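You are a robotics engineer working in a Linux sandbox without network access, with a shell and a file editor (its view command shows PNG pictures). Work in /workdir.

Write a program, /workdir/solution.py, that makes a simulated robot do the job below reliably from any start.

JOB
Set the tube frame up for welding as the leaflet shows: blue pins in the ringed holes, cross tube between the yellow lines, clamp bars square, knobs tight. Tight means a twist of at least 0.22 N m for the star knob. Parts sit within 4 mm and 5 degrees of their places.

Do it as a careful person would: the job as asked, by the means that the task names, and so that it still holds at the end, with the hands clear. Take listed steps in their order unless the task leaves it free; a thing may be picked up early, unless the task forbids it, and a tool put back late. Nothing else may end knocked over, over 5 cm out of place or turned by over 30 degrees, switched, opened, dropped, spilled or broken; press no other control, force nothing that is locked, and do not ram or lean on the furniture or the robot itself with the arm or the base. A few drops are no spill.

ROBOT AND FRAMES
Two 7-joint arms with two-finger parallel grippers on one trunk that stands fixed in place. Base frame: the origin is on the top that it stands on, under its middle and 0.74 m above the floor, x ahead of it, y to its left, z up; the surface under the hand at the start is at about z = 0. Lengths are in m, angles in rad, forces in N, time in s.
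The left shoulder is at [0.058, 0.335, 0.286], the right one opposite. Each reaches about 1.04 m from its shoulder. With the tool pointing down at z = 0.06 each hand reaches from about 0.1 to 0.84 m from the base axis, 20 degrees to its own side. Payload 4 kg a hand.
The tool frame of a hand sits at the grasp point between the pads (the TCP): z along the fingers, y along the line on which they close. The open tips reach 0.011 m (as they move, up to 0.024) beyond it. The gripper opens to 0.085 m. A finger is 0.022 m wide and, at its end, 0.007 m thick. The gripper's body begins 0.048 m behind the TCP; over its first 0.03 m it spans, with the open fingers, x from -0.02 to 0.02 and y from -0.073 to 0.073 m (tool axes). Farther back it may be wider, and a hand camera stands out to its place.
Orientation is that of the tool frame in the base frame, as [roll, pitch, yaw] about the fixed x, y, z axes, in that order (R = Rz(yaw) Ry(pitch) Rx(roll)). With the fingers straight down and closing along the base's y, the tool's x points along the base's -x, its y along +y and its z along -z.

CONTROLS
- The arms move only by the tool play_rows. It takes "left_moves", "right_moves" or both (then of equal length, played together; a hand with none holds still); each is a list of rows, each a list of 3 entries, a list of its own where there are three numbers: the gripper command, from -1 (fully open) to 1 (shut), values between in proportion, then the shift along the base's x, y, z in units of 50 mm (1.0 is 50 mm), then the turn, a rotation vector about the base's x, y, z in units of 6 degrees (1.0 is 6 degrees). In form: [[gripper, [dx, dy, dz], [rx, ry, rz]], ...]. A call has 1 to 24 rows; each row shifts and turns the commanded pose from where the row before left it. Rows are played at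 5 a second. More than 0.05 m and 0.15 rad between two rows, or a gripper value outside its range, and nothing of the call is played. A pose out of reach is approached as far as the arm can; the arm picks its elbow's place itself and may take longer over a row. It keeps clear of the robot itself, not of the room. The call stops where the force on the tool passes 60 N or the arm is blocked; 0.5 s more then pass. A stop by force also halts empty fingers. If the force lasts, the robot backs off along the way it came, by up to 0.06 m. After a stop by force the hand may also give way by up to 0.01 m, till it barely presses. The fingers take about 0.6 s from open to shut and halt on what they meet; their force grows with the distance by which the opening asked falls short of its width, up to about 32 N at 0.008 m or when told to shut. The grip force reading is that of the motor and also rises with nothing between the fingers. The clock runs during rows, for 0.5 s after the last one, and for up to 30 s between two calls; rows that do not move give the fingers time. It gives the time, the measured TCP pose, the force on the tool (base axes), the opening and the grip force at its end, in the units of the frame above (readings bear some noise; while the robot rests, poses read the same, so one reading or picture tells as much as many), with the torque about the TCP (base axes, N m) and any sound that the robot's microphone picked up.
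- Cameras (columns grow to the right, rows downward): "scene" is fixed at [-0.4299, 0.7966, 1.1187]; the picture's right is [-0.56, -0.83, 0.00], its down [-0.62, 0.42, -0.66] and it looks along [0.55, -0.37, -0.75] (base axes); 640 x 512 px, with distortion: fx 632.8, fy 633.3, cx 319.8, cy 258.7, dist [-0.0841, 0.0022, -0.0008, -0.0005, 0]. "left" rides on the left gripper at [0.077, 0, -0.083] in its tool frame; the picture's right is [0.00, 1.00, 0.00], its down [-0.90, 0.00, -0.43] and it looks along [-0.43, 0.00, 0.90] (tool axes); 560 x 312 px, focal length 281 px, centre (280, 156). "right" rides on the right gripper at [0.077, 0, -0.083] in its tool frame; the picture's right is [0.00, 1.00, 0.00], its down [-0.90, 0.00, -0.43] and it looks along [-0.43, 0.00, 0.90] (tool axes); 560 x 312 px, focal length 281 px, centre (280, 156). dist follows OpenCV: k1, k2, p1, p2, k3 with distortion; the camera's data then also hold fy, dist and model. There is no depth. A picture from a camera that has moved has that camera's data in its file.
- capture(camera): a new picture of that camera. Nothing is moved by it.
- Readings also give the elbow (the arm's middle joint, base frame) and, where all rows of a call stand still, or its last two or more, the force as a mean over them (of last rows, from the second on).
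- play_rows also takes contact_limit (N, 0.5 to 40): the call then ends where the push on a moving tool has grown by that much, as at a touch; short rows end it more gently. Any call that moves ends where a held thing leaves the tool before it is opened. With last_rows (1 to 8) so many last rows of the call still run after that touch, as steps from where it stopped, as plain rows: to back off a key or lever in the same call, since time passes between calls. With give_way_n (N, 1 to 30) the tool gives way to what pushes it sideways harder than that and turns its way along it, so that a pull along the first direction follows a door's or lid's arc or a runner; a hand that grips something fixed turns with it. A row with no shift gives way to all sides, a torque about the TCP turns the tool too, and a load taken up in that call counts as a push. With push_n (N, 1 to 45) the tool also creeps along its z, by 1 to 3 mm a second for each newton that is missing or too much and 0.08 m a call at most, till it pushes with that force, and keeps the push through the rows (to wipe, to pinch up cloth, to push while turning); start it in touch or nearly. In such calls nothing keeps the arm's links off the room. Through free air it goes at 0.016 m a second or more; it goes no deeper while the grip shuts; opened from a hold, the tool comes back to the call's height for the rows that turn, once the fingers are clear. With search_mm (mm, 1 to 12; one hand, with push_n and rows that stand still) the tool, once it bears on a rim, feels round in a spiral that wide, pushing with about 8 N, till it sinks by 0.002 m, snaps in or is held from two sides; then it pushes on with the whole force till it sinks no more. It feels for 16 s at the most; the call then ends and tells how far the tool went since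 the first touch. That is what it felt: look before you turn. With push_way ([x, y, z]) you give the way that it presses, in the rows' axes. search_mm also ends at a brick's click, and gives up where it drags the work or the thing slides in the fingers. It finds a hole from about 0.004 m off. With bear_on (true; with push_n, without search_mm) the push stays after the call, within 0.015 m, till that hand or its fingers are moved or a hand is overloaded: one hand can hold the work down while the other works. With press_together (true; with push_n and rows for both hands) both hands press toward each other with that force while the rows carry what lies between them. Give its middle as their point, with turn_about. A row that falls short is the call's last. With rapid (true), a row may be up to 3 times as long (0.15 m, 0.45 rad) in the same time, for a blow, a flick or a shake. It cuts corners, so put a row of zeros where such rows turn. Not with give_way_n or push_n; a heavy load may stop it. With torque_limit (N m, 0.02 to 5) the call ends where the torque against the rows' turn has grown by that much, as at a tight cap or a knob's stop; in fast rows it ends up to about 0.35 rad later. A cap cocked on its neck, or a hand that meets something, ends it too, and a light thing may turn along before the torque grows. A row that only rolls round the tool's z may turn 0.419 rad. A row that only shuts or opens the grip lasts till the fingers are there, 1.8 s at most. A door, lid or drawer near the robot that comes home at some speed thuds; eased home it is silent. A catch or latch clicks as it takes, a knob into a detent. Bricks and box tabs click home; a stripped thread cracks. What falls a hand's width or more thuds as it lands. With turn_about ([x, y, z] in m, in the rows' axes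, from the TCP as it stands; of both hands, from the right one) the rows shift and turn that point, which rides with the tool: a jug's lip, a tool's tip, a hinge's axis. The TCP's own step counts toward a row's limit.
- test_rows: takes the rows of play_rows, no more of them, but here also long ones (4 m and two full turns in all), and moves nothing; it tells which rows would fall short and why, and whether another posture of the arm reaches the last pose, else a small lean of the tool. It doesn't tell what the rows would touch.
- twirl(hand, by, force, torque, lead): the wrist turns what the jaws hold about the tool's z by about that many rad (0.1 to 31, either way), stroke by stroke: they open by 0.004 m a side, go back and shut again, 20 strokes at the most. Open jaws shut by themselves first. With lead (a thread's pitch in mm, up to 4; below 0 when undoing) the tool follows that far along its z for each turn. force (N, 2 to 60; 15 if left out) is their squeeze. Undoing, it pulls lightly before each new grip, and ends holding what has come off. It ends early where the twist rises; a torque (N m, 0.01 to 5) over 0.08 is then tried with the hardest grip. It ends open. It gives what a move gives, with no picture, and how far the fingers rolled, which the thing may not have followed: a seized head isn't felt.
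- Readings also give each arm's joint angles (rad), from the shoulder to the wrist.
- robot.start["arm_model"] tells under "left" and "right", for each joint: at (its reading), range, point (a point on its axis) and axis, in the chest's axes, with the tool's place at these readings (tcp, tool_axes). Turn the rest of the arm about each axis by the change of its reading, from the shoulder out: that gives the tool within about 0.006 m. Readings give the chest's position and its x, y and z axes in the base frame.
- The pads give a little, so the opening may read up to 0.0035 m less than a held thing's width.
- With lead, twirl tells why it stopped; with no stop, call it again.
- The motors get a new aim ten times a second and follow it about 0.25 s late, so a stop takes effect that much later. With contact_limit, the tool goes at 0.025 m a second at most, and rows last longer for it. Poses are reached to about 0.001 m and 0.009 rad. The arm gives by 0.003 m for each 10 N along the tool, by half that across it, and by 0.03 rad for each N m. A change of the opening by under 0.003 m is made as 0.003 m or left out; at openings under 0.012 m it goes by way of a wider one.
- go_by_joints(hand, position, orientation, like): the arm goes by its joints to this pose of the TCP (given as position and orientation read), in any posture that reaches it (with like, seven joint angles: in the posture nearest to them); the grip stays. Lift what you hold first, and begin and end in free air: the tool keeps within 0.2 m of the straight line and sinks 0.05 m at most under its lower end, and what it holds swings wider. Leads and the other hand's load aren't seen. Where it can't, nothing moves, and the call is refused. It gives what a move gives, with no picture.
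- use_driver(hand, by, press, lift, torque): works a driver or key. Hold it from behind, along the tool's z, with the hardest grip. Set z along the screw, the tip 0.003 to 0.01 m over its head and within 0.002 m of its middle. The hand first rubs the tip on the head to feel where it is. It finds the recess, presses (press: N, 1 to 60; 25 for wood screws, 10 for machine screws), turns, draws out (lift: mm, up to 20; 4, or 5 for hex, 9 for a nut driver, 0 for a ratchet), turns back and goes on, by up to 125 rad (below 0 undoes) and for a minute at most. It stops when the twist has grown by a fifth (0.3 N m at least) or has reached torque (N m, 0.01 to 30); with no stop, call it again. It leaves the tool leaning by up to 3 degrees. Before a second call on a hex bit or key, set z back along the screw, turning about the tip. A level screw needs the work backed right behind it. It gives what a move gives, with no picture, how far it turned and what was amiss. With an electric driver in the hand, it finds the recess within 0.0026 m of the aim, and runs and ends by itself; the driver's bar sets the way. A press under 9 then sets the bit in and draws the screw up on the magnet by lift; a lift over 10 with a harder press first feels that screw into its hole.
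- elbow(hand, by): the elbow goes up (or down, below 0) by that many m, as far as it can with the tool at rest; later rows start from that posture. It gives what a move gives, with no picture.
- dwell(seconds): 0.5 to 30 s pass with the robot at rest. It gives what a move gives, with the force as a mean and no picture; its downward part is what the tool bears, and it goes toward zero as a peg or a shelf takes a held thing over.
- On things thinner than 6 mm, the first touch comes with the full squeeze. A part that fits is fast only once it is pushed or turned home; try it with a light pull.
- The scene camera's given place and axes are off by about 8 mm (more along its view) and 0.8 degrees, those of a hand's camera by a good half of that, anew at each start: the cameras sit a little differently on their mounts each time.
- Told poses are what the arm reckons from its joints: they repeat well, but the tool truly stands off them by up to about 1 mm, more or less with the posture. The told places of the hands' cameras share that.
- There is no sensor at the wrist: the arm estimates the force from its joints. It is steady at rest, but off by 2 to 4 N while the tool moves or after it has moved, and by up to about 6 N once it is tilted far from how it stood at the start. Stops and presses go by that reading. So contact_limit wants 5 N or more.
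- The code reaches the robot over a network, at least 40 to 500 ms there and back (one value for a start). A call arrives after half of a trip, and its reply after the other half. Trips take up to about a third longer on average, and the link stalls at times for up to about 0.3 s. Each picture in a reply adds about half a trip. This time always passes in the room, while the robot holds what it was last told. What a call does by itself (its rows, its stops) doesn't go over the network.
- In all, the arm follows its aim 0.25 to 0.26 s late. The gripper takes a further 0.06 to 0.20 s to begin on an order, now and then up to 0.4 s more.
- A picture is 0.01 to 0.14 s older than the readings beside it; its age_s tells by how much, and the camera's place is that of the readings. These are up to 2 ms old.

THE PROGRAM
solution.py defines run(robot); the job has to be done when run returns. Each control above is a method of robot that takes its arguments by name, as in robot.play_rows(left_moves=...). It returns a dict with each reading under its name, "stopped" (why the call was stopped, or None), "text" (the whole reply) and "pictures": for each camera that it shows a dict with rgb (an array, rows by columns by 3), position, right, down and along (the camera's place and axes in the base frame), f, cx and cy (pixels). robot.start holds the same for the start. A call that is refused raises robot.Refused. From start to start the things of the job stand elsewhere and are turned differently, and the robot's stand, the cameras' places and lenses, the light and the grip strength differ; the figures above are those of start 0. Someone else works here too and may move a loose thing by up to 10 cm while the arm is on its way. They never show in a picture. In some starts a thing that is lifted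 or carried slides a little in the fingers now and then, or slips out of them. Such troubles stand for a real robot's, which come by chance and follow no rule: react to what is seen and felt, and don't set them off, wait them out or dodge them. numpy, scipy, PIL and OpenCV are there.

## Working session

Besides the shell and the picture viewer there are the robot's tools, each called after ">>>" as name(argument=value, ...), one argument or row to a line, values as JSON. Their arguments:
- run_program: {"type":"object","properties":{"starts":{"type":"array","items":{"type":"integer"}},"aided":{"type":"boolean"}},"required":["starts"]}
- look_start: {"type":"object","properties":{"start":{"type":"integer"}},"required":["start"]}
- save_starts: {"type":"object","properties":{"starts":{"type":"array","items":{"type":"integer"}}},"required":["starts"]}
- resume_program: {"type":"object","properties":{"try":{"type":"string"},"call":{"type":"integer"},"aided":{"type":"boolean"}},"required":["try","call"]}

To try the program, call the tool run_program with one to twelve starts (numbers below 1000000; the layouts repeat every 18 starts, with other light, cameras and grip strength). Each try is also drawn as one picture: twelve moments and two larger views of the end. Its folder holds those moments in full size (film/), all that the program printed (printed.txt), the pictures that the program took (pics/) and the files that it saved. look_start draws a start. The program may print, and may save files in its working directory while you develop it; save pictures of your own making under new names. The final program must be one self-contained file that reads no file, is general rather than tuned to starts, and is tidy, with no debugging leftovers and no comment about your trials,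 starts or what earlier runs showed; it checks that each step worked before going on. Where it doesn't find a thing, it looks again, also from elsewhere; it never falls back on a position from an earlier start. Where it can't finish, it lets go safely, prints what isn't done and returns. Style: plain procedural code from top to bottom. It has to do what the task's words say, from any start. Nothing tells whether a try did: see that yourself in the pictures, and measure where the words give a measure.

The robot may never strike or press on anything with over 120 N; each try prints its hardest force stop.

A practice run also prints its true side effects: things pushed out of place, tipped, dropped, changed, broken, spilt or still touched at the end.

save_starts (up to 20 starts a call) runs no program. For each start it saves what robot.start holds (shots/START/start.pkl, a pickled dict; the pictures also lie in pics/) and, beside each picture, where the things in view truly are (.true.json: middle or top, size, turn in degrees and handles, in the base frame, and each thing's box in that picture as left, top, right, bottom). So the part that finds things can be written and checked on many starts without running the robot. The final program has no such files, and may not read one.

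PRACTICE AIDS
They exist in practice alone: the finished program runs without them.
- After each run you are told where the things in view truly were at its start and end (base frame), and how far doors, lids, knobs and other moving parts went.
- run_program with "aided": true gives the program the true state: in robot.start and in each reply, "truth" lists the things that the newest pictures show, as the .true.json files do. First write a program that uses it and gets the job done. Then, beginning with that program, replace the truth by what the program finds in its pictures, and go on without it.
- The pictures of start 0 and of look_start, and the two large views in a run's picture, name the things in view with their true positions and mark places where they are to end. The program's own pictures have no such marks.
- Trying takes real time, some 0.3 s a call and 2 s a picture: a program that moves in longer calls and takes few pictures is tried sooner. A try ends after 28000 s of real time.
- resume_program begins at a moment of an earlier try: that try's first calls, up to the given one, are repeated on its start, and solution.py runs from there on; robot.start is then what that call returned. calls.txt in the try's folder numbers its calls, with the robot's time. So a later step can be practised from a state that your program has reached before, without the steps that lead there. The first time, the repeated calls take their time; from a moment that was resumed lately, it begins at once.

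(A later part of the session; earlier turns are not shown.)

```bash
cd /workdir && cat src/70_job.py src/45_view.py
```

```text
# ---------------------------------------------------------------- the job

def job_places():
    """The parts' places on the jig, in the leaflet's order."""
    def place(kind, uv, height, yaw=0.0, aside=(0.0, 0.0)):
        return SimpleNamespace(kind=kind, uv=uv, height=height, yaw=yaw, aside=np.append(aside, 0), part=None, tries=0)

    return ([place("pin", ring, 0.011) for ring in RINGS]
            + [place("long tube", (0, side * 0.0775), 0.01, np.pi * (side < 0), (0, -side * 0.0025)) for side in (1, -1)]
            + [place("short tube", (side * 0.1275, 0), 0.01, -side * np.pi / 2) for side in (1, -1)]
            + [place("cross tube", (0, 0), 0.01, np.pi / 2)]
            + [place("clamp bar", stud, 0.025, np.pi / 2) for stud in STUDS]
            + [place("knob", stud, 0.042) for stud in STUDS])


def target_of(place, hand):
    plate = W.plate_for[hand]
    return new_part(place.kind, on_plate(place.uv, place.height, plate), spin(plate[2] + place.yaw))


def loose(*kinds):
    return [part for part in W.parts if part.kind in kinds and not any(place.part is part for place in W.places)]


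def close_views(hand, points, count, avoid=(), along=UP):
    """Views of points from close by, each from another side."""
    views = list(avoid)
    for _ in range(count):
        view, _ = go_and_look(hand, points, 0.21, np.zeros(len(points)), views, along)
        if view is not None:
            views.append(view)
    return views[len(avoid):]


def views_of(part, count, avoid=()):
    """Close views of a part. To tell how high a long part lies, they have to differ across it."""
    return close_views(W.active, spine_of(part), count, avoid, UP if part.kind in ROUND else part.axes[:, 0])


def examine(part):
    """Work out afresh how a part lies from two close views; it is forgotten if they don't show it."""
    for hand in sorted(HANDS, key=lambda hand: hand != W.active):
        take_over(hand)
        views = views_of(part, 2)
        if len(views) == 2:
            break
    forget(part)
    first, seen = len(W.parts), measured(part, views)
    if seen.quality < 0.9 or seen.shown < 0.8:
        find_parts(views, part.kind, fallen=True)
    if seen.quality > 0.7 and all(other.quality < seen.quality for other in W.parts[first:] if other.kind == part.kind):
        W.parts[first:] = [seen]
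    for other in W.parts[first:]:
        other.sure = len(other.views) == len(views) and np.linalg.norm(other.at - part.at) < 0.04 + 0.6 * HALF[part.kind][0]
    if not any(same_part(part, other) for other in W.parts[first:]):
        W.ruled_out.append(part)
        mislaid(part)
    for view in views:
        update_map(view)


def around(point, radius):
    points = np.array([(x, y, 0) for x in np.linspace(-1, 1, 7) for y in np.linspace(-1, 1, 7) if np.hypot(x, y) < 1.1])
    return points * radius + [point[0], point[1], 0.025]


def all_found(kind):
    return sum(part.sure for part in known(kind)) == COUNT[kind]


def jig_views():
    return [registered(view) for view in scan(W.active, on_plate(HOLES, 0.02), 0.24)]


def search_jig():
    """Look for a knob that has fallen onto the jig; if it can't be made out how it lies, take it off by feel."""
    spot = odd_spot(review())
    views = [] if spot is None else [registered(view) for view in close_views(W.active, around(spot, 0.03), 3)]
    spot = odd_spot(views)
    if spot is None:
        return
    guesses = [seated(place, views) for place in W.places[-2:] if place.part is None]
    guesses += [guess for view in views[:2] for guess in round_part_at(view, views, "knob", project(view, spot), True)]
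    guesses = [guess for guess in guesses if guess.quality > 0.75 and np.linalg.norm((guess.at - spot)[:2]) < 0.03]
    if not guesses:
        return fish_out("knob", spot - 0.006 * UP, WIDE_PLAY)
    W.parts.append(max(guesses, key=quality))
    W.parts[-1].sure = True


def search(kind):
    """Look for missing parts: round where one was last, then on their side of the bench, then everywhere."""
    if kind == "knob" and kind in W.last_seen and over_plate(W.last_seen[kind], 0.07):
        search_jig()
    own = "left" if kind in TUBES else "right"
    areas = [(W.active, around(W.last_seen[kind], radius), nearest)
             for radius, nearest in ((0.11, 0.27), (0.24, 0.34)) if kind in W.last_seen]
    areas += [(own, bench_points(*SIDE[own]), 0.3)]
    areas += [(hand, bench_points(*span, -0.4, 0.42), 0.33) for hand, span in (("right", (-0.2, 0.7)), ("left", (-0.7, 0.3)))]
    W.ruled_out = []
    for hand, points, nearest in () if all_found(kind) else areas:
        views = []
        for fallen in (False, True):
            take_over(hand)
            views += scan(hand, points, nearest, views)
            for part in [part for part in loose(*COUNT) if fallen and is_gone(part, views)]:
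                mislaid(part)
                find_parts(views, part.kind, fallen)
            for _ in range(4):
                find_parts(views, kind, fallen)
                doubtful = [part for part in loose(kind) if not part.sure]
                if all_found(kind):
                    return
                if not doubtful:
                    break
                for part in doubtful:
                    examine(part)
    W.last_seen[kind] = on_plate((0, 0))


def misplacement(part, target):
    """How far a part is off: along, across and up (m), and its turn (rad)."""
    axis = 2 if part.kind in ROUND else 1
    facing = part.axes[:, axis] @ target.axes[:, axis]
    turn = np.arccos(np.clip(facing if part.kind in ROUND + MITRED else abs(facing), -1, 1))
    return np.abs(np.append((part.at - target.at) @ target.axes, turn))


def allowance(place):
    """How far off a part may be. The long tubes have to be exact for the short ones to go in between."""
    open_ends = any(other.kind == "short tube" and other.part is None for other in W.places)
    if place.kind == "long tube" and open_ends and place.tries < 5:
        return np.array([0.0007, 0.0012, 0.0025, 0.012])
    return np.array([0.003, 0.0025, 0.003, 0.04])


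def seated(place, views):
    """The part that the views show in or right by a place, with how well they show it."""
    target = target_of(place, W.active)
    return max((fitted(new_part(place.kind, target.at, spin(turn) @ target.axes), views, SEATED)
                for turn in (np.arange(5) * 0.25 if place.kind == "knob" else [0.0])), key=quality)


def check_place(place, part, views):
    """Look at a part that should be in its place, from more sides if need be, and note whether it is."""
    target, limit = target_of(place, W.active), allowance(place)
    exact, own = limit[0] < 0.001, []
    least = 0.78 if exact or place.kind == "pin" else 0.6
    while True:
        seen = seated(place, own if exact else views + own)
        clear = seen.quality > least and seen.shown > (0.85 if exact else 0.2)
        good = clear and (misplacement(seen, target) < limit).all()
        more = [] if good or (clear and own) or len(own) > 1 else views_of(target, 1, own)
        if not more:
            break
        own += map(registered, more)
    part.sure, part.quality, part.shown = seen.quality > 0.78 or good, seen.quality, seen.shown
    if part.sure:
        part.at, part.axes, part.views = seen.at, seen.axes, seen.views
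    place.part = part if good else None


def clamped(place):
    """Whether a tight knob holds the part of this place, so that it is not to be touched."""
    knobs = [other for other in W.places if other.kind == "knob" and other.part is not None]
    return any(place.kind in MITRED or np.allclose(place.uv, knob.uv) for knob in knobs)


def review(everything=False):
    """Make sure that what has been placed is still in place; returns the views of the jig."""
    views = jig_views()
    for place in [place for place in W.places if place.part is not None and (everything or not clamped(place))]:
        check_place(place, place.part, views)
    W.in_doubt = False
    return views


def nearly_placed(part, place):
    height = RIM["knob"] + 0.002 if part.kind == "knob" else 0.003
    reach = 0.004 if part.kind in ROUND else 0.015
    return part.kind == place.kind and (misplacement(part, target_of(place, W.active)) < (reach, reach, height, 0.25)).all()


def in_some_place(part):
    return any(nearly_placed(part, place) for place in W.places)


def bring(parts, place, ways=(direct_moves, detour_moves)):
    """Move one of the parts to the place, or else to where it can better be got at."""
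    move = choose_move(parts, place, ways)
    if move is None and (place.kind not in ROUND or in_some_place(parts[0])):
        raise Trouble("no way was found to move the %s" % place.kind)
    if move is None:
        mislaid(parts[0])
        corners = corners_of(parts[0])
        fish_out(place.kind, np.append((corners.min(axis=0) + corners.max(axis=0))[:2] / 2, parts[0].at[2]), 0.008)
    elif move.place is None:
        carry(move)
    else:
        part = adjust(move) if nearly_placed(move.part, place) else carry(move)
        place.tries += 1
        check_place(place, part, [registered(look(move.hand))])


def fill(place):
    """Do the next thing toward filling a place. What has fallen onto the jig is dealt with first."""
    kind = place.kind
    doubtful = [part for part in W.parts if not part.sure and (part.kind == kind or over_plate(part.at, 0.03))]
    strays = [part for part in loose(*COUNT) if over_plate(part.at, 0.03) and part.at[2] > 0.035 and not in_some_place(part)]
    there = [part for part in loose(kind) if nearly_placed(part, place)]
    if doubtful:
        examine(doubtful[0])
    elif not (strays or all_found(kind) or (kind in W.sought and loose(kind))):
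        search(kind)
        W.sought.add(kind)
        if not loose(kind):
            raise Trouble("no %s was found" % kind)
    elif W.in_doubt:
        review()
    elif strays:
        W.in_doubt = True
        if there or strays[0].kind != kind:
            bring(strays[:1], next(other for other in W.places if other.kind == strays[0].kind), (detour_moves,))
        else:
            bring(strays[:1], place)
    elif there and kind != "knob" and (misplacement(there[0], target_of(place, W.active)) < allowance(place)).all():
        place.part = there[0]
    else:
        bring(there or [part for part in loose(kind) if not in_some_place(part)] or loose(kind), place)


def recover(hand):
    """Get a hand free after trouble: what it still holds is put back, and it is lifted clear."""
    if W.held[hand] is not None:
        W.in_doubt |= bool(over_plate(pose_now(hand)[:3], 0.12))
        try:
            heed(hand, W.now["stopped"] if "left the tool" in (W.now["stopped"] or "") else None)
            if W.came_from is not None:
                must_shift(hand, raised(pose_now(hand), max(0.14 - pose_now(hand)[2], 0.0)))
                set_down(hand, *W.came_from)
        except Trouble:
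            set_free(hand)
    if W.held[hand] is not None or W.grip[hand] > 0.9:
        set_free(hand)
    shift(hand, raised(pose_now(hand), max(0.14 - pose_now(hand)[2], 0.0)))


def attempt(step, *arguments):
    """Do a step and tell whether it went through; after trouble the hand is got free."""
    try:
        step(*arguments)
        return True
    except (Trouble, W.robot.Refused) as trouble:
        print("Trouble: %s." % trouble)
    recover(W.active)
    return False


def survey(hand):
    """Calibrate a hand's camera, and find the parts on its side of the bench."""
    take_over(hand)
    first = [] if W.plate_for else [find_plate()]
    views = calibrate(hand)
    if W.leaflet is None:
        W.leaflet = find_leaflet(views + [corrected(view) for view in first])
    for view in views:
        update_map(view)
    views = views[:1] + scan(hand, bench_points(*SIDE[hand]))
    for kind in ("long tube",) if hand == "left" else ("pin", "clamp bar", "knob"):
        find_parts(views, kind)


def set_up():
    """Fill the places in their order, and look the jig over before each clamping step."""
    troubles, reviewed = 0, set()
    for _ in range(150):
        place = next((place for place in W.places if place.part is None), None)
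        if place is None or troubles > 10 or place.tries > 12:
            return
        if place.kind in ("clamp bar", "knob") and place.kind not in reviewed:
            reviewed.add(place.kind)
            W.in_doubt = True
        if not attempt(fill, place):
            troubles += 1 if loose(place.kind) else 2
        elif place.part is not None:
            troubles = 0


def run(robot):
    begin(robot)
    if all(any(attempt(survey, hand) for _ in range(3)) for hand in ("right", "left")):
        set_up()
        attempt(review, True)
    attempt(park, W.active)
    for place in W.places:
        if place.part is None:
            print("Not done: the %s at (%.3f, %.3f) on the jig." % (place.kind, *place.uv))

# ---------------------------------------------------------------- choosing where to look from

def sight(poses, points, nearest):
    """How well each point shows from each pose: 0 if out of the picture, 1 from close above."""
    axes = axes_of(poses)
    rays = points - (poses[:, :3] + axes @ CAMERA_AT)[:, None]
    local = rays @ (axes @ CAMERA_AXES)
    distance = np.linalg.norm(rays, axis=-1)
    shown = ((np.abs(local[..., 0]) < 0.88 * local[..., 2]) & (local[..., 1] > -0.48 * local[..., 2])
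             & (local[..., 1] < 0.1 * local[..., 2]))
    return shown * np.maximum(-rays[..., 2] / distance, 0) ** 2 * np.minimum(1, nearest / distance)


def unhidden(cameras, points):
    """Whether no tall obstacle stands between each camera and each point."""
    shares = np.linspace(0.03, 0.85, 12)[:, None]
    along = points[None, :, None] + shares * (cameras[:, None, None] - points[None, :, None])
    return block_distances(along, tall_obstacles()).min(axis=-1) > 0.006


def go_and_look(hand, points, nearest, had, avoid=(), along=UP):
    """Look from the pose that adds most to how well the points have been seen (had).

    Returns the view and how well it shows each point. The camera keeps away from the views to avoid;
    a step in the direction along doesn't count for that.
    """
    aims = points[np.argsort(had, kind="stable")[:max(1, np.sum(had < 0.3))]]
    aims = np.vstack([aims[::len(aims) // 24 + 1], aims.mean(axis=0)])
    angles = np.array([(0, 0, 0, yaw, lean, 0) for yaw in np.arange(16) * np.pi / 8 for lean in (-0.45, -0.2, 0.1, 0.4)])
    axes = axes_of(angles)
    poses = np.vstack([angles + np.pad(aim - axes @ (CAMERA_AT + distance * np.array([-0.28, 0, 0.96])), ((0, 0), (0, 3)))
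                       for aim in aims for distance in nearest * np.array([0.85, 1.1, 1.45])])
    poses = poses[(ease(hand, poses) > 0.1) & (poses[:, 2] < 0.38)]
    if not len(poses):
        return None, None
    shown, now = sight(poses, points, nearest), pose_now(hand)
    cameras = poses[:, :3] + axes_of(poses) @ CAMERA_AT
    worth = (1 - 0.03 * np.abs(twist_of(hand, poses) - twist_of(hand, now))
             - 0.15 * np.linalg.norm(poses[:, :3] - now[:3], axis=1) - 0.1 * np.abs(poses[:, 4]))
    for view in avoid:
        apart = np.linalg.norm(np.cross((cameras - view.at) * [1, 1, 0], along), axis=1)
        worth *= np.minimum(1, 0.1 + apart / (0.5 * nearest))
    best = np.argsort(-np.maximum(shown - had, 0).sum(axis=1) * worth)[:400]
    best = best[clearance(balls_at(poses[best], hand_balls(opening(hand))), obstacles()) > 0.03][:120]
    if not len(best):
        return None, None
    shown = shown[best] * unhidden(cameras[best], points)
    gain = np.maximum(shown - had, 0).sum(axis=1) * worth[best]
    for k in np.argsort(-gain)[:min(12, np.sum(gain > 0.02 * len(points)))]:
        try:
            travel(hand, poses[best[k]])
        except OutOfReach:
            continue
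        return look(hand), shown[k]
    return None, None


def look_aside(hand, by):
    """Look from a step away, or as far the other way; with no room for that, from where the hand is."""
    for side in (1, -1):
        way = line(pose_now(hand), moved(pose_now(hand), side * by), 0.02)
        room = clearance(balls_at(way, laden(opening(hand), W.held[hand])), obstacles())
        if ease(hand, way).min() > 0.03 and room.min() > 0.004 and can_follow(hand, way):
            must_shift(hand, way[-1])
            break
    return look(hand)


def scan(hand, points, nearest=0.36, avoid=()):
    """Views, one after the other, till the points that this hand can see have all been seen."""
    points = points[block_distances(points, tall_obstacles()) > 0.01]
    had, views = np.zeros(len(points)), []
    while len(views) < 9 and np.sum(had < 0.3) > 0.02 * len(points):
        view, shown = go_and_look(hand, points, nearest, had, avoid)
        if view is None:
            break
        had = np.maximum(had, np.where(shown > 0.3, 1.0, shown))
        views.append(view)
    return views


def bench_points(u_from, u_to, v_from=-0.22, v_to=0.33):
    points = on_plate([(u, v) for u in np.arange(u_from, u_to + 0.01, 0.045) for v in np.arange(v_from, v_to, 0.045)])
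    return points * [1, 1, 0] + 0.02 * UP
```

```bash
cd /workdir && cat src/60_grip.py src/65_move.py
```

```text
# ---------------------------------------------------------------- choosing how to hold a part

def grips_for(kind):
    """The ways to hold a part: the tool's place and axes in the part's frame, the width held, and a cost."""
    faces = [(0, 0)] + {"pin": [(0, np.pi)], "knob": [(0, np.pi)], "cross tube": []}.get(kind, [(np.pi / 2, 0), (-np.pi / 2, 0)])
    yaws = {"pin": (0,), "knob": (np.pi / 2, -np.pi / 2, 0, np.pi)}.get(kind, (0, np.pi))
    leans = (0, 0.2, 0.4, 0.55) + ((0.8, 1.02, 1.15, 1.37, 1.56) if kind in ROUND else ())
    offsets = {"long tube": (0, 0.025, 0.05, 0.08), "short tube": (0, 0.03, 0.042), "cross tube": (0, 0.02, 0.05),
               "clamp bar": (0, 0.025, 0.05, 0.072)}.get(kind, (0,))
    above = {"pin": (0.004, 0.007), "knob": (0.007, 0.004), "clamp bar": (0.002,)}.get(kind, (0.004,))
    grips = []
    for face, yaw, lean, offset, rise in itertools.product(faces, yaws, both_ways(leans), both_ways(offsets), above):
        frame, axes = turned([*face, 0]), axes_of([0, 0, 0, yaw, lean, 0])
        _, width, height = np.abs(HALF[kind] @ frame)
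        if face[0]:
            rise = 0.011
        tips = rise - height + 0.011 * abs(np.sin(lean))
        ahead = (rise / 2 - tips) * abs(np.tan(lean))
        if kind in ROUND:
            ahead = max(ahead, 0.009 - rise * (kind == "pin") - 0.011 * np.cos(lean))
        if kind == "knob":
            three_lobes = abs(np.sin(yaw)) > 0.5
            width, offset = 0.0213, frame[0, 0] * (0.0014 if three_lobes else 0.0045)
            if (three_lobes and abs(lean) > (0.3 if face[1] else 0.5)) or (face[1] and rise > 0.005):
                continue
            if not three_lobes and abs(lean) > 0.3:
                ahead = max(ahead, 0.009 * np.cos(lean))
        at = [offset, 0, tips] + ahead * np.sign(lean) * heading(yaw) - tip_length(2 * width) * axes[:, 2]
        near_end = HALF[kind][0] - offset * np.cos(yaw + np.pi)
        camera = at + axes @ [0.082, 0, -0.088]
        if kind in ROUND or camera[2] > 0.055 or abs(camera[0]) > HALF[kind][0] + 0.04:
            cost = (0.8 * min(abs(lean), 1.15) ** 2 + 6 * abs(offset) + 2 * (abs(offset) > 0.06) + 0.1 * (rise != above[0])
                    + 0.3 * (kind == "knob") * abs(np.cos(yaw)) + 0.3 * (kind == "short tube" and near_end > 0.075))
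            grips.append((frame @ at, frame @ axes, round(2 * width, 4), cost))
    for side, offset in itertools.product((-1, 1), (0, -0.005, 0.005)) if kind == "pin" else ():
        end_to_end = turned([side * np.pi / 2, 0, 0]) @ FINGERS_DOWN
        grips.append(([offset, 0, -0.008] + end_to_end[:, 2] * (0.005 - tip_length(0.038)), end_to_end, 0.038, 2.0))
    return SimpleNamespace(**dict(zip(("at", "axes", "width", "cost"), map(np.array, zip(*grips)))))


def both_ways(values):
    return sorted({side * value for value in values for side in (-1, 1)})


def alike_turns(kind, setting_down):
    """The turns about its own z that make no difference to a part."""
    count = {"pin": 16, "knob": 16 if setting_down else 5, "long tube": 1, "short tube": 1}.get(kind, 2)
    return np.array([spin(2 * np.pi * k / count) for k in range(count)])


def hold_costs(hand, part, lying, setting_down, play):
    """For each grip and alike turn: the tool's pose on a part, and what it costs (inf where it can't be had).

    lying is the known part that is meant, and so no obstacle; play is how much wider the jaws stand.
    """
    grips, frames = W.grips[part.kind], part.axes @ alike_turns(part.kind, setting_down)
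    at, axes = part.at + np.einsum("sij,gj->gsi", frames, grips.at), frames @ grips.axes[:, None]
    poses, costs = np.zeros(at.shape[:2] + (6,)), np.full(at.shape[:2], np.inf)
    blocks = obstacles(lying)
    blocks = blocks[[block_distances(part.at, other[None]) < 0.33 for other in blocks]]
    for width in np.unique(grips.width):
        some = (axes[..., 2, 2] < -0.35) & (np.abs(axes[..., 2, 1]) < 0.85) & (grips.width == width)[:, None]
        if not some.any():
            continue
        poses[some] = pose_of(at[some], axes[some])
        reach = np.full(some.shape, -1.0)
        reach[some] = np.minimum(ease(hand, poses[some]), ease(hand, raised(poses[some], HOVER)))
        some &= reach > 0.03
        if not some.any():
            continue
        low, over, high = (clearance(balls_at(raised(poses[some], rise), hand_balls(width + play)), blocks)
                           for rise in (0, 0.006, HOVER))
        cost = (3 * np.maximum(0.35 - reach[some], 0) + 120 * np.maximum(0.0075 - over, 0) + 20 * np.maximum(0.02 - high, 0)
                + 1.5 * (1 + axes[some][:, 2, 2]) + 3 * np.abs(axes[some][:, 2, 1]) + refused_cost(hand, poses[some]))
        costs[some] = np.where((low > 0.001) & (high > 0.004), cost, np.inf)
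    return poses, costs


def refused_cost(hand, poses):
    """A cost for being like a pose at which this arm has failed."""
    cost = np.zeros(len(poses))
    for pose in W.refused[hand]:
        apart = np.linalg.norm(wrist_of(hand, poses) - wrist_of(hand, pose), axis=1) / 0.07
        cost += 1.5 * np.exp(-apart ** 2 - (wrap(poses[:, 3] - pose[3]) / 0.8) ** 2)
    return cost


def on_edge(part):
    """Whether a tube or bar has rolled off the side that it belongs on."""
    return part.kind not in ROUND and abs(part.axes[2, 1]) > 0.5


def tipping(part):
    """Whether a tube or bar stands on a corner, so that it tips when it is let go."""
    return on_edge(part) and abs(part.axes[2, 1]) < 0.9


def release_play(target):
    return 0.004 if tipping(target) else RELEASE_PLAY


def best_move(hand, part, picks, target, screwed=False):
    """The cheapest way for this hand to take a part and set it down as the target; None if there is none."""
    grips, (pick_poses, pick_costs) = W.grips[part.kind], picks
    put_poses, put_costs = hold_costs(hand, target, part, True, release_play(target))
    if screwed:
        put_costs[grips.axes[:, 2, 2] > -0.999] = np.inf
    roll = np.abs(twist_of(hand, pick_poses.reshape(-1, 6)).reshape(pick_costs.shape)[:, :, None]
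                  - twist_of(hand, put_poses.reshape(-1, 6)).reshape(put_costs.shape)[:, None])
    total = grips.cost[:, None, None] + pick_costs[:, :, None] + put_costs[:, None] + 0.04 * roll
    grip, pick, put = np.unravel_index(np.argmin(total), total.shape)
    if np.isinf(total.min()):
        return None
    return SimpleNamespace(hand=hand, part=part, grip=grip, pick=pick_poses[grip, pick], put=put_poses[grip, put],
                           target=target, cost=total.min() + 0.1 * (hand != W.active))


def direct_moves(part, place, play):
    moves = [best_move(hand, part, hold_costs(hand, part, part, False, play), target_of(place, hand), place.kind == "knob")
             for hand in HANDS]
    return [move for move in moves if move]


def free_spots(part):
    """Free spots of the bench, the handiest first."""
    spots = on_plate([(u, v) for u in np.arange(-0.48, 0.49, 0.04) for v in np.arange(-0.32, 0.2, 0.04)]) * [1, 1, 0]
    room = clearance(np.pad(spots + 0.005 * UP, ((0, 0), (0, 1)))[:, None], things_on_bench(part))
    chosen = []
    for k in np.argsort(np.linalg.norm(spots - on_plate((0, 0)), axis=1) - 1.5 * np.minimum(room, 0.09)):
        if room[k] > 0.05 and all(np.linalg.norm(spots[k] - spot) > 0.1 for spot in chosen):
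            chosen.append(spots[k])
    return chosen[:8]


def things_on_bench(but):
    return np.array([other for other in obstacles(but) if other[5] > 0])


def rests_for(part):
    """How a part may be let go on the bench, and how it then lies, as turns from upright; the best first.

    A tube or bar that has rolled over can't be turned all the way back; it is let go where it tips the right way.
    """
    if part.kind in ROUND:
        tilts = (0, np.pi / 2, np.pi) if part.kind == "pin" else (0, KNOB_SLANT, np.pi / 2, np.pi)
        return [(turned([0, -tilt, 0]),) * 2 for tilt in tilts]
    rolls = np.array([(0, 0), (0.66, 0), (np.pi / 2, np.pi / 2)]) * np.sign(part.axes[2, 1])
    return [(turned([loosed, 0, 0]), turned([rest, 0, 0])) for loosed, rest in (rolls[1:] if on_edge(part) else rolls[:1])]


def detour_moves(part, place, play):
    """Moves to a free spot, where the part lies better and can be got at."""
    picks, moves = {hand: hold_costs(hand, part, part, False, play) for hand in HANDS}, []
    hands = [hand for hand in HANDS if np.isfinite(picks[hand][1]).any()]
    for rank, turns in enumerate(rests_for(part) if hands else ()):
        yaws = [0] if part.kind in ROUND and abs(turns[0][2, 2]) > 0.99 else W.plate[2] + np.arange(8) * np.pi / 4
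        for spot, yaw in itertools.product(free_spots(part), yaws):
            loosed, rest = (new_part(part.kind, spot, spin(yaw) @ turn) for turn in turns)
            for pose in (loosed, rest):
                pose.at[2] = 0.004 * tipping(pose) - corners_of(pose)[:, 2].min()
            if clearance(part_balls(rest), things_on_bench(part)) > 0.02:
                first = [move for move in (best_move(hand, part, picks[hand], loosed) for hand in hands) if move]
                onward = [move.cost for move in direct_moves(rest, place, PICK_PLAY)] if first else []
                for move in first:
                    move.cost += rank + min(onward, default=4.0 if rest.axes[2, 2] > part.axes[2, 2] + 0.3 else 10.0)
                moves += first
            if sum(move.cost < 10.0 for move in moves) > 8:
                return moves
    return moves


def has_way(move):
    """Whether there is a clear way to the part, and with it to its target."""
    hand, grips = move.hand, W.grips[move.part.kind]
    over_pick, over_put, width = raised(move.pick, HOVER), raised(move.put, HOVER), grips.width[move.grip]
    laden_balls = laden(width, as_held(move.part.kind, move.grip))
    if way_between(hand, pose_now(hand), over_pick, hand_balls(width + move.play), obstacles()) is None:
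        W.refused[hand].append(move.pick)
    elif way_between(hand, over_pick, over_put, laden_balls, obstacles(move.part)) is None:
        W.refused[hand] += [move.pick, move.put]
    else:
        return True
    return False


def as_held(kind, grip):
    """A part in the tool's frame, in this grip."""
    at, axes = W.grips[kind].at[grip], W.grips[kind].axes[grip]
    return new_part(kind, -at @ axes, axes.T)


def choose_move(parts, place, ways=(direct_moves, detour_moves), plays=(PICK_PLAY, 0.008)):
    """A move that takes one of the parts to the place, or else nearer to that; None if there is none."""
    for moves_for, play in itertools.product(ways, plays):
        for _ in range(6):
            moves = [move for part in parts for move in moves_for(part, place, play)]
            if not moves:
                break
            move = min(moves, key=lambda move: move.cost)
            move.play, move.place = play, place if moves_for is direct_moves else None
            if has_way(move):
                return move
    return None


# ---------------------------------------------------------------- picking up and setting down

def settle(hand, goal):
    """Shift to a pose, and again while the hand stays off it."""
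    for gain in (1.0, 1.0, 0.6, 0.6, 0.6):
        miss = difference(goal, pose_now(hand))
        if np.linalg.norm(miss[:2]) < 0.0004 and abs(miss[2]) < 0.001 and np.abs(miss[3:]).max() < 0.008:
            return
        must_shift(hand, pose_now(hand) + gain * miss, 0.015)


def feel_to(hand, goal, step, force):
    """Move gently toward a pose till something is felt; returns how far off the hand is then."""
    for _ in range(3):
        before = pose_now(hand)
        stop = shift(hand, goal, step, contact_limit=force)
        heed(hand, stop if stop and "as much as was asked" not in stop else None)
        if not stop or np.linalg.norm((pose_now(hand) - before)[:3]) < 0.0015:
            break
    return np.linalg.norm((goal - pose_now(hand))[:3])


def pose_to_hold(part, held, near):
    """The tool pose closest to near at which the held part would lie as this one does."""
    turns = alike_turns(part.kind, False)
    if part.kind == "pin" or (part.kind == "knob" and not part.views):
        turns = np.array([spin(np.radians(k)) for k in range(360)])
    axes = part.axes @ turns @ held.axes.T
    axes = axes[np.argmax(np.einsum("nij,ij->n", axes, axes_of(near)))]
    return pose_of(part.at - axes @ held.at, axes)


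def held_in_room(hand):
    pose, held = pose_now(hand), W.held[hand]
    return new_part(held.kind, pose[:3] + axes_of(pose) @ held.at, axes_of(pose) @ held.axes)


def set_held(hand, part):
    pose = pose_now(hand)
    W.held[hand] = new_part(part.kind, (part.at - pose[:3]) @ axes_of(pose), axes_of(pose).T @ part.axes)


def look_again(hand, part):
    """Measure a part once more from right above it, since someone may have moved it."""
    view = look(hand)
    seen = fitted(part, [view], FLAT)
    change = seen.at - part.at
    if seen.quality < 0.6 or np.linalg.norm(change) > 0.005:
        for other in loose(part.kind):
            if other is not part and is_gone(other, [view]):
                mislaid(other)
        mislaid(part)
        find_parts([view], part.kind)
        for other in loose(part.kind):
            other.sure &= not any(other_view is view for other_view in other.views)
        raise Trouble("the %s is no longer where it was" % part.kind)
    if part.kind == "long tube":
        change -= part.axes[:, 0] * (change @ part.axes[:, 0])
    part.at, part.axes = part.at + change, seen.axes
    update_map(view)


def take_hold(move):
    """Go to a part and shut the jaws on it."""
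    hand, part = move.hand, move.part
    held, width = as_held(part.kind, move.grip), W.grips[part.kind].width[move.grip]
    take_over(hand)
    set_jaws(hand, width + move.play)
    try:
        travel(hand, raised(move.pick, HOVER))
        look_again(hand, part)
        pose = pose_to_hold(part, held, move.pick)
        if not can_follow(hand, line(pose_now(hand), pose, 0.02)):
            raise OutOfReach("the %s hand can't get down to the %s" % (hand, part.kind))
    except OutOfReach:
        W.refused[hand].append(move.pick)
        raise
    settle(hand, raised(pose, corners_of(part)[:, 2].max() - pose[2] + tip_length(width) + 0.006))
    part.sure = False
    if feel_to(hand, pose, 0.005, 12) > 0.003:
        W.refused[hand].append(move.pick)
        raise Trouble("the fingers met something beside the %s" % part.kind)
    set_jaws(hand, 0.0)
    narrowest = 0.02 if part.kind == "knob" and not move.place else width - 0.0035
    if not narrowest < opening(hand) < width + 0.0035:
        W.refused[hand].append(move.pick)
        raise Trouble("the %s was not gripped" % part.kind)
    forget(part)
    set_held(hand, part)
    W.held[hand].at[1], W.held[hand].axes = held.at[1], held.axes
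    W.came_from = (held_in_room(hand), pose_now(hand))


def lift(hand, step=0.02):
    must_shift(hand, raised(pose_now(hand), HOVER), step)


def let_go(hand):
    """Open the jaws a little and draw the hand clear; returns the part as it was left."""
    part, fingers = held_in_room(hand), axes_of(pose_now(hand))[:, 2]
    W.held[hand] = None
    W.parts.append(part)
    set_jaws(hand, opening(hand) + release_play(part))
    if tipping(part):
        must_shift(hand, moved(pose_now(hand), -0.03 * unit(fingers * [1, 1, 0]) + 0.001 * UP), 0.004)
    lift(hand)
    return part


def view_of_held(hand):
    """A view of the held part; a tube's end doesn't show in front of another tube."""
    view, part = look(hand), held_in_room(hand)
    ends = project(view, corners_of(part, top_face(part)))
    if part.kind in TUBES and any(covered(view, end, TUBES) for end in ends[in_view(view, ends)]):
        return look_aside(hand, 0.04 * part.axes[:, 0])
    return view


def measure_in_hand(hand):
    """Find how the held part sits between the fingers; if not about as it was gripped, it has slid or swung."""
    view, part, axes = view_of_held(hand), held_in_room(hand), axes_of(pose_now(hand))
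    seen = fitted(part, [view], AS_GRIPPED, frame=axes)
    slid = np.linalg.norm(seen.at - part.at) > 0.003
    if slid or seen.quality < 0.6:
        shifts = (0, -0.006, 0.006)[:1 if part.kind == "long tube" else 3]
        guesses = [new_part(part.kind, part.at + axes @ (x, 0, z), turned(swung * axes[:, 1]) @ part.axes)
                   for x, z, swung in itertools.product(shifts, (0, 0.006), (0, -0.2, 0.2))]
        other = max((fitted(guess, [view], SLID, frame=axes) for guess in guesses), key=quality)
        seen = other if other.quality > max(seen.quality + (0.05 if slid else 0.3), 0.85) else seen
    if seen.quality > 0.6:
        set_held(hand, seen)


def lower(hand, goal, rim):
    """Lower the held part onto its seat, feeling round for that if the part lands on a rim this high."""
    feel_to(hand, raised(goal, -0.003), 0.002, 10)
    if pose_now(hand)[2] > goal[2] + 0.003 and rim:
        play(hand, [still_row(hand)] * 3, push_n=14, search_mm=5, push_way=[0, 0, -1])
        feel_to(hand, raised(pose_now(hand), goal[2] - 0.003 - pose_now(hand)[2]), 0.002, 10)
        if pose_now(hand)[2] > goal[2] + 0.4 * rim:
            raise Trouble("the %s would not go down into its place" % W.held[hand].kind)


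def screw_on(hand):
    """Turn the held knob, which is on its stud, till it is tight."""
    for _ in range(7):
        stop = note(W.robot.twirl(hand=hand, by=15, lead=KNOB_PITCH, torque=KNOB_TORQUE))["stopped"]
        if stop:
            break
    W.grip[hand] = 1 - opening(hand) / 0.0425
    if "torque asked" not in (stop or ""):
        let_go(hand)
        raise Trouble("the knob did not come tight: %s" % stop)


def set_down(hand, target, near, place=None):
    """Carry the held part to a target, lower it till it rests, and let go; returns it as it was left."""
    aside = np.zeros(3) if place is None else spin(W.plate[2]) @ place.aside
    rim = RIM[target.kind] if over_plate(target.at) or in_pin_block(target) else 0.0
    try:
        travel(hand, raised(near, HOVER))
        measure_in_hand(hand)
        if not arrived(hand, raised(near, HOVER)):
            must_shift(hand, raised(near, HOVER))
        goal = pose_to_hold(target, W.held[hand], near)
        if not can_follow(hand, line(pose_now(hand), goal, 0.02)):
            raise OutOfReach("the %s hand can't get down with the %s" % (hand, target.kind))
    except OutOfReach:
        W.refused[hand].append(near)
        raise
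    settle(hand, raised(moved(goal, aside), max(rim + 0.006, 0.012)))
    if place is not None and place.kind == "knob":
        lower(hand, raised(goal, KNOB_THREAD), rim - KNOB_THREAD)
        screw_on(hand)
    else:
        lower(hand, raised(moved(goal, aside), -0.003 * tipping(target)), rim)
    if aside.any():
        slide_to(hand, moved(goal, -0.3 * aside))
    return let_go(hand)


def slide_to(hand, goal):
    """Slide the held part on its seat to a pose, or till it meets something."""
    goal = raised(goal, pose_now(hand)[2] - goal[2])
    for gain in (1.0, 0.8, 0.6):
        miss = difference(goal, pose_now(hand))
        along = abs(miss[:3] @ held_in_room(hand).axes[:, 0])
        if gain == 1.0 or along > 0.0003 or abs(miss[3]) > 0.012:
            feel_to(hand, pose_now(hand) + gain * miss, 0.001, 12)


def carry(move):
    take_hold(move)
    lift(move.hand, 0.012)
    return set_down(move.hand, move.target, move.put, move.place)


def adjust(move):
    """Put right a part that is nearly in its place, without lifting it."""
    hand = move.hand
    take_hold(move)
    if move.part.kind == "knob":
        screw_on(hand)
    else:
        goal = pose_to_hold(move.target, W.held[hand], pose_now(hand))
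        slide_to(hand, moved(goal, -0.3 * spin(W.plate[2]) @ move.place.aside))
    return let_go(hand)


def set_free(hand):
    """Lower whatever is still between the fingers onto what is under it, and open them."""
    if W.held[hand] is not None:
        part, W.held[hand] = held_in_room(hand), None
        mislaid(part)
        if opening(hand) > 0.006:
            shift(hand, raised(pose_now(hand), -part.at[2]), 0.004, contact_limit=8)
    set_jaws(hand, max(opening(hand) + RELEASE_PLAY, 0.04))


def fishing_move(spot, play):
    """A move that takes a lump of a knob's size from as near this spot as the fingers can get."""
    steps = both_ways((0, 0.006, 0.012, 0.018))
    for offset in sorted(itertools.product(steps, steps, (0, 0.008, 0.016, 0.024, 0.032)), key=np.linalg.norm):
        lump = new_part("knob", spot + spin(W.plate[2]) @ offset, spin(W.plate[2]))
        if any(hold_costs(hand, lump, lump, False, play)[1].min() < 1.5 for hand in HANDS):
            return choose_move([lump], W.places[-1], (detour_moves,), (play,))
    return None


def room_to_lift(hand, pose):
    poses = line(raised(pose, 0.02), raised(pose, HOVER), 0.01)
    return clearance(balls_at(poses, laden(opening(hand), W.held[hand])), things_on_bench(None)).mean()


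def fish_out(kind, spot, play):
    """Take a pin or knob by feel, where no proper grip can be had, and leave it on a free spot."""
    move = fishing_move(spot, play)
    if move is None:
        raise Trouble("the fingers can't get at the %s" % kind)
    hand = move.hand
    take_over(hand)
    W.refused[hand].append(move.pick)
    set_jaws(hand, W.grips["knob"].width[move.grip] + play)
    travel(hand, raised(move.pick, HOVER))
    settle(hand, raised(move.pick, 0.04))
    feel_to(hand, move.pick, 0.004, 8)
    set_jaws(hand, 0.0)
    set_held(hand, new_part(kind, spot, np.eye(3)))
    W.in_doubt, W.came_from = True, None
    feel_to(hand, max((moved(pose_now(hand), aside) for aside in circle(0.02, 0.002, 8)),
                      key=lambda pose: room_to_lift(hand, pose)), 0.004, 8)
    lift(hand, 0.012)
    travel(hand, raised(move.put, HOVER))
    set_free(hand)
    lift(hand)
```

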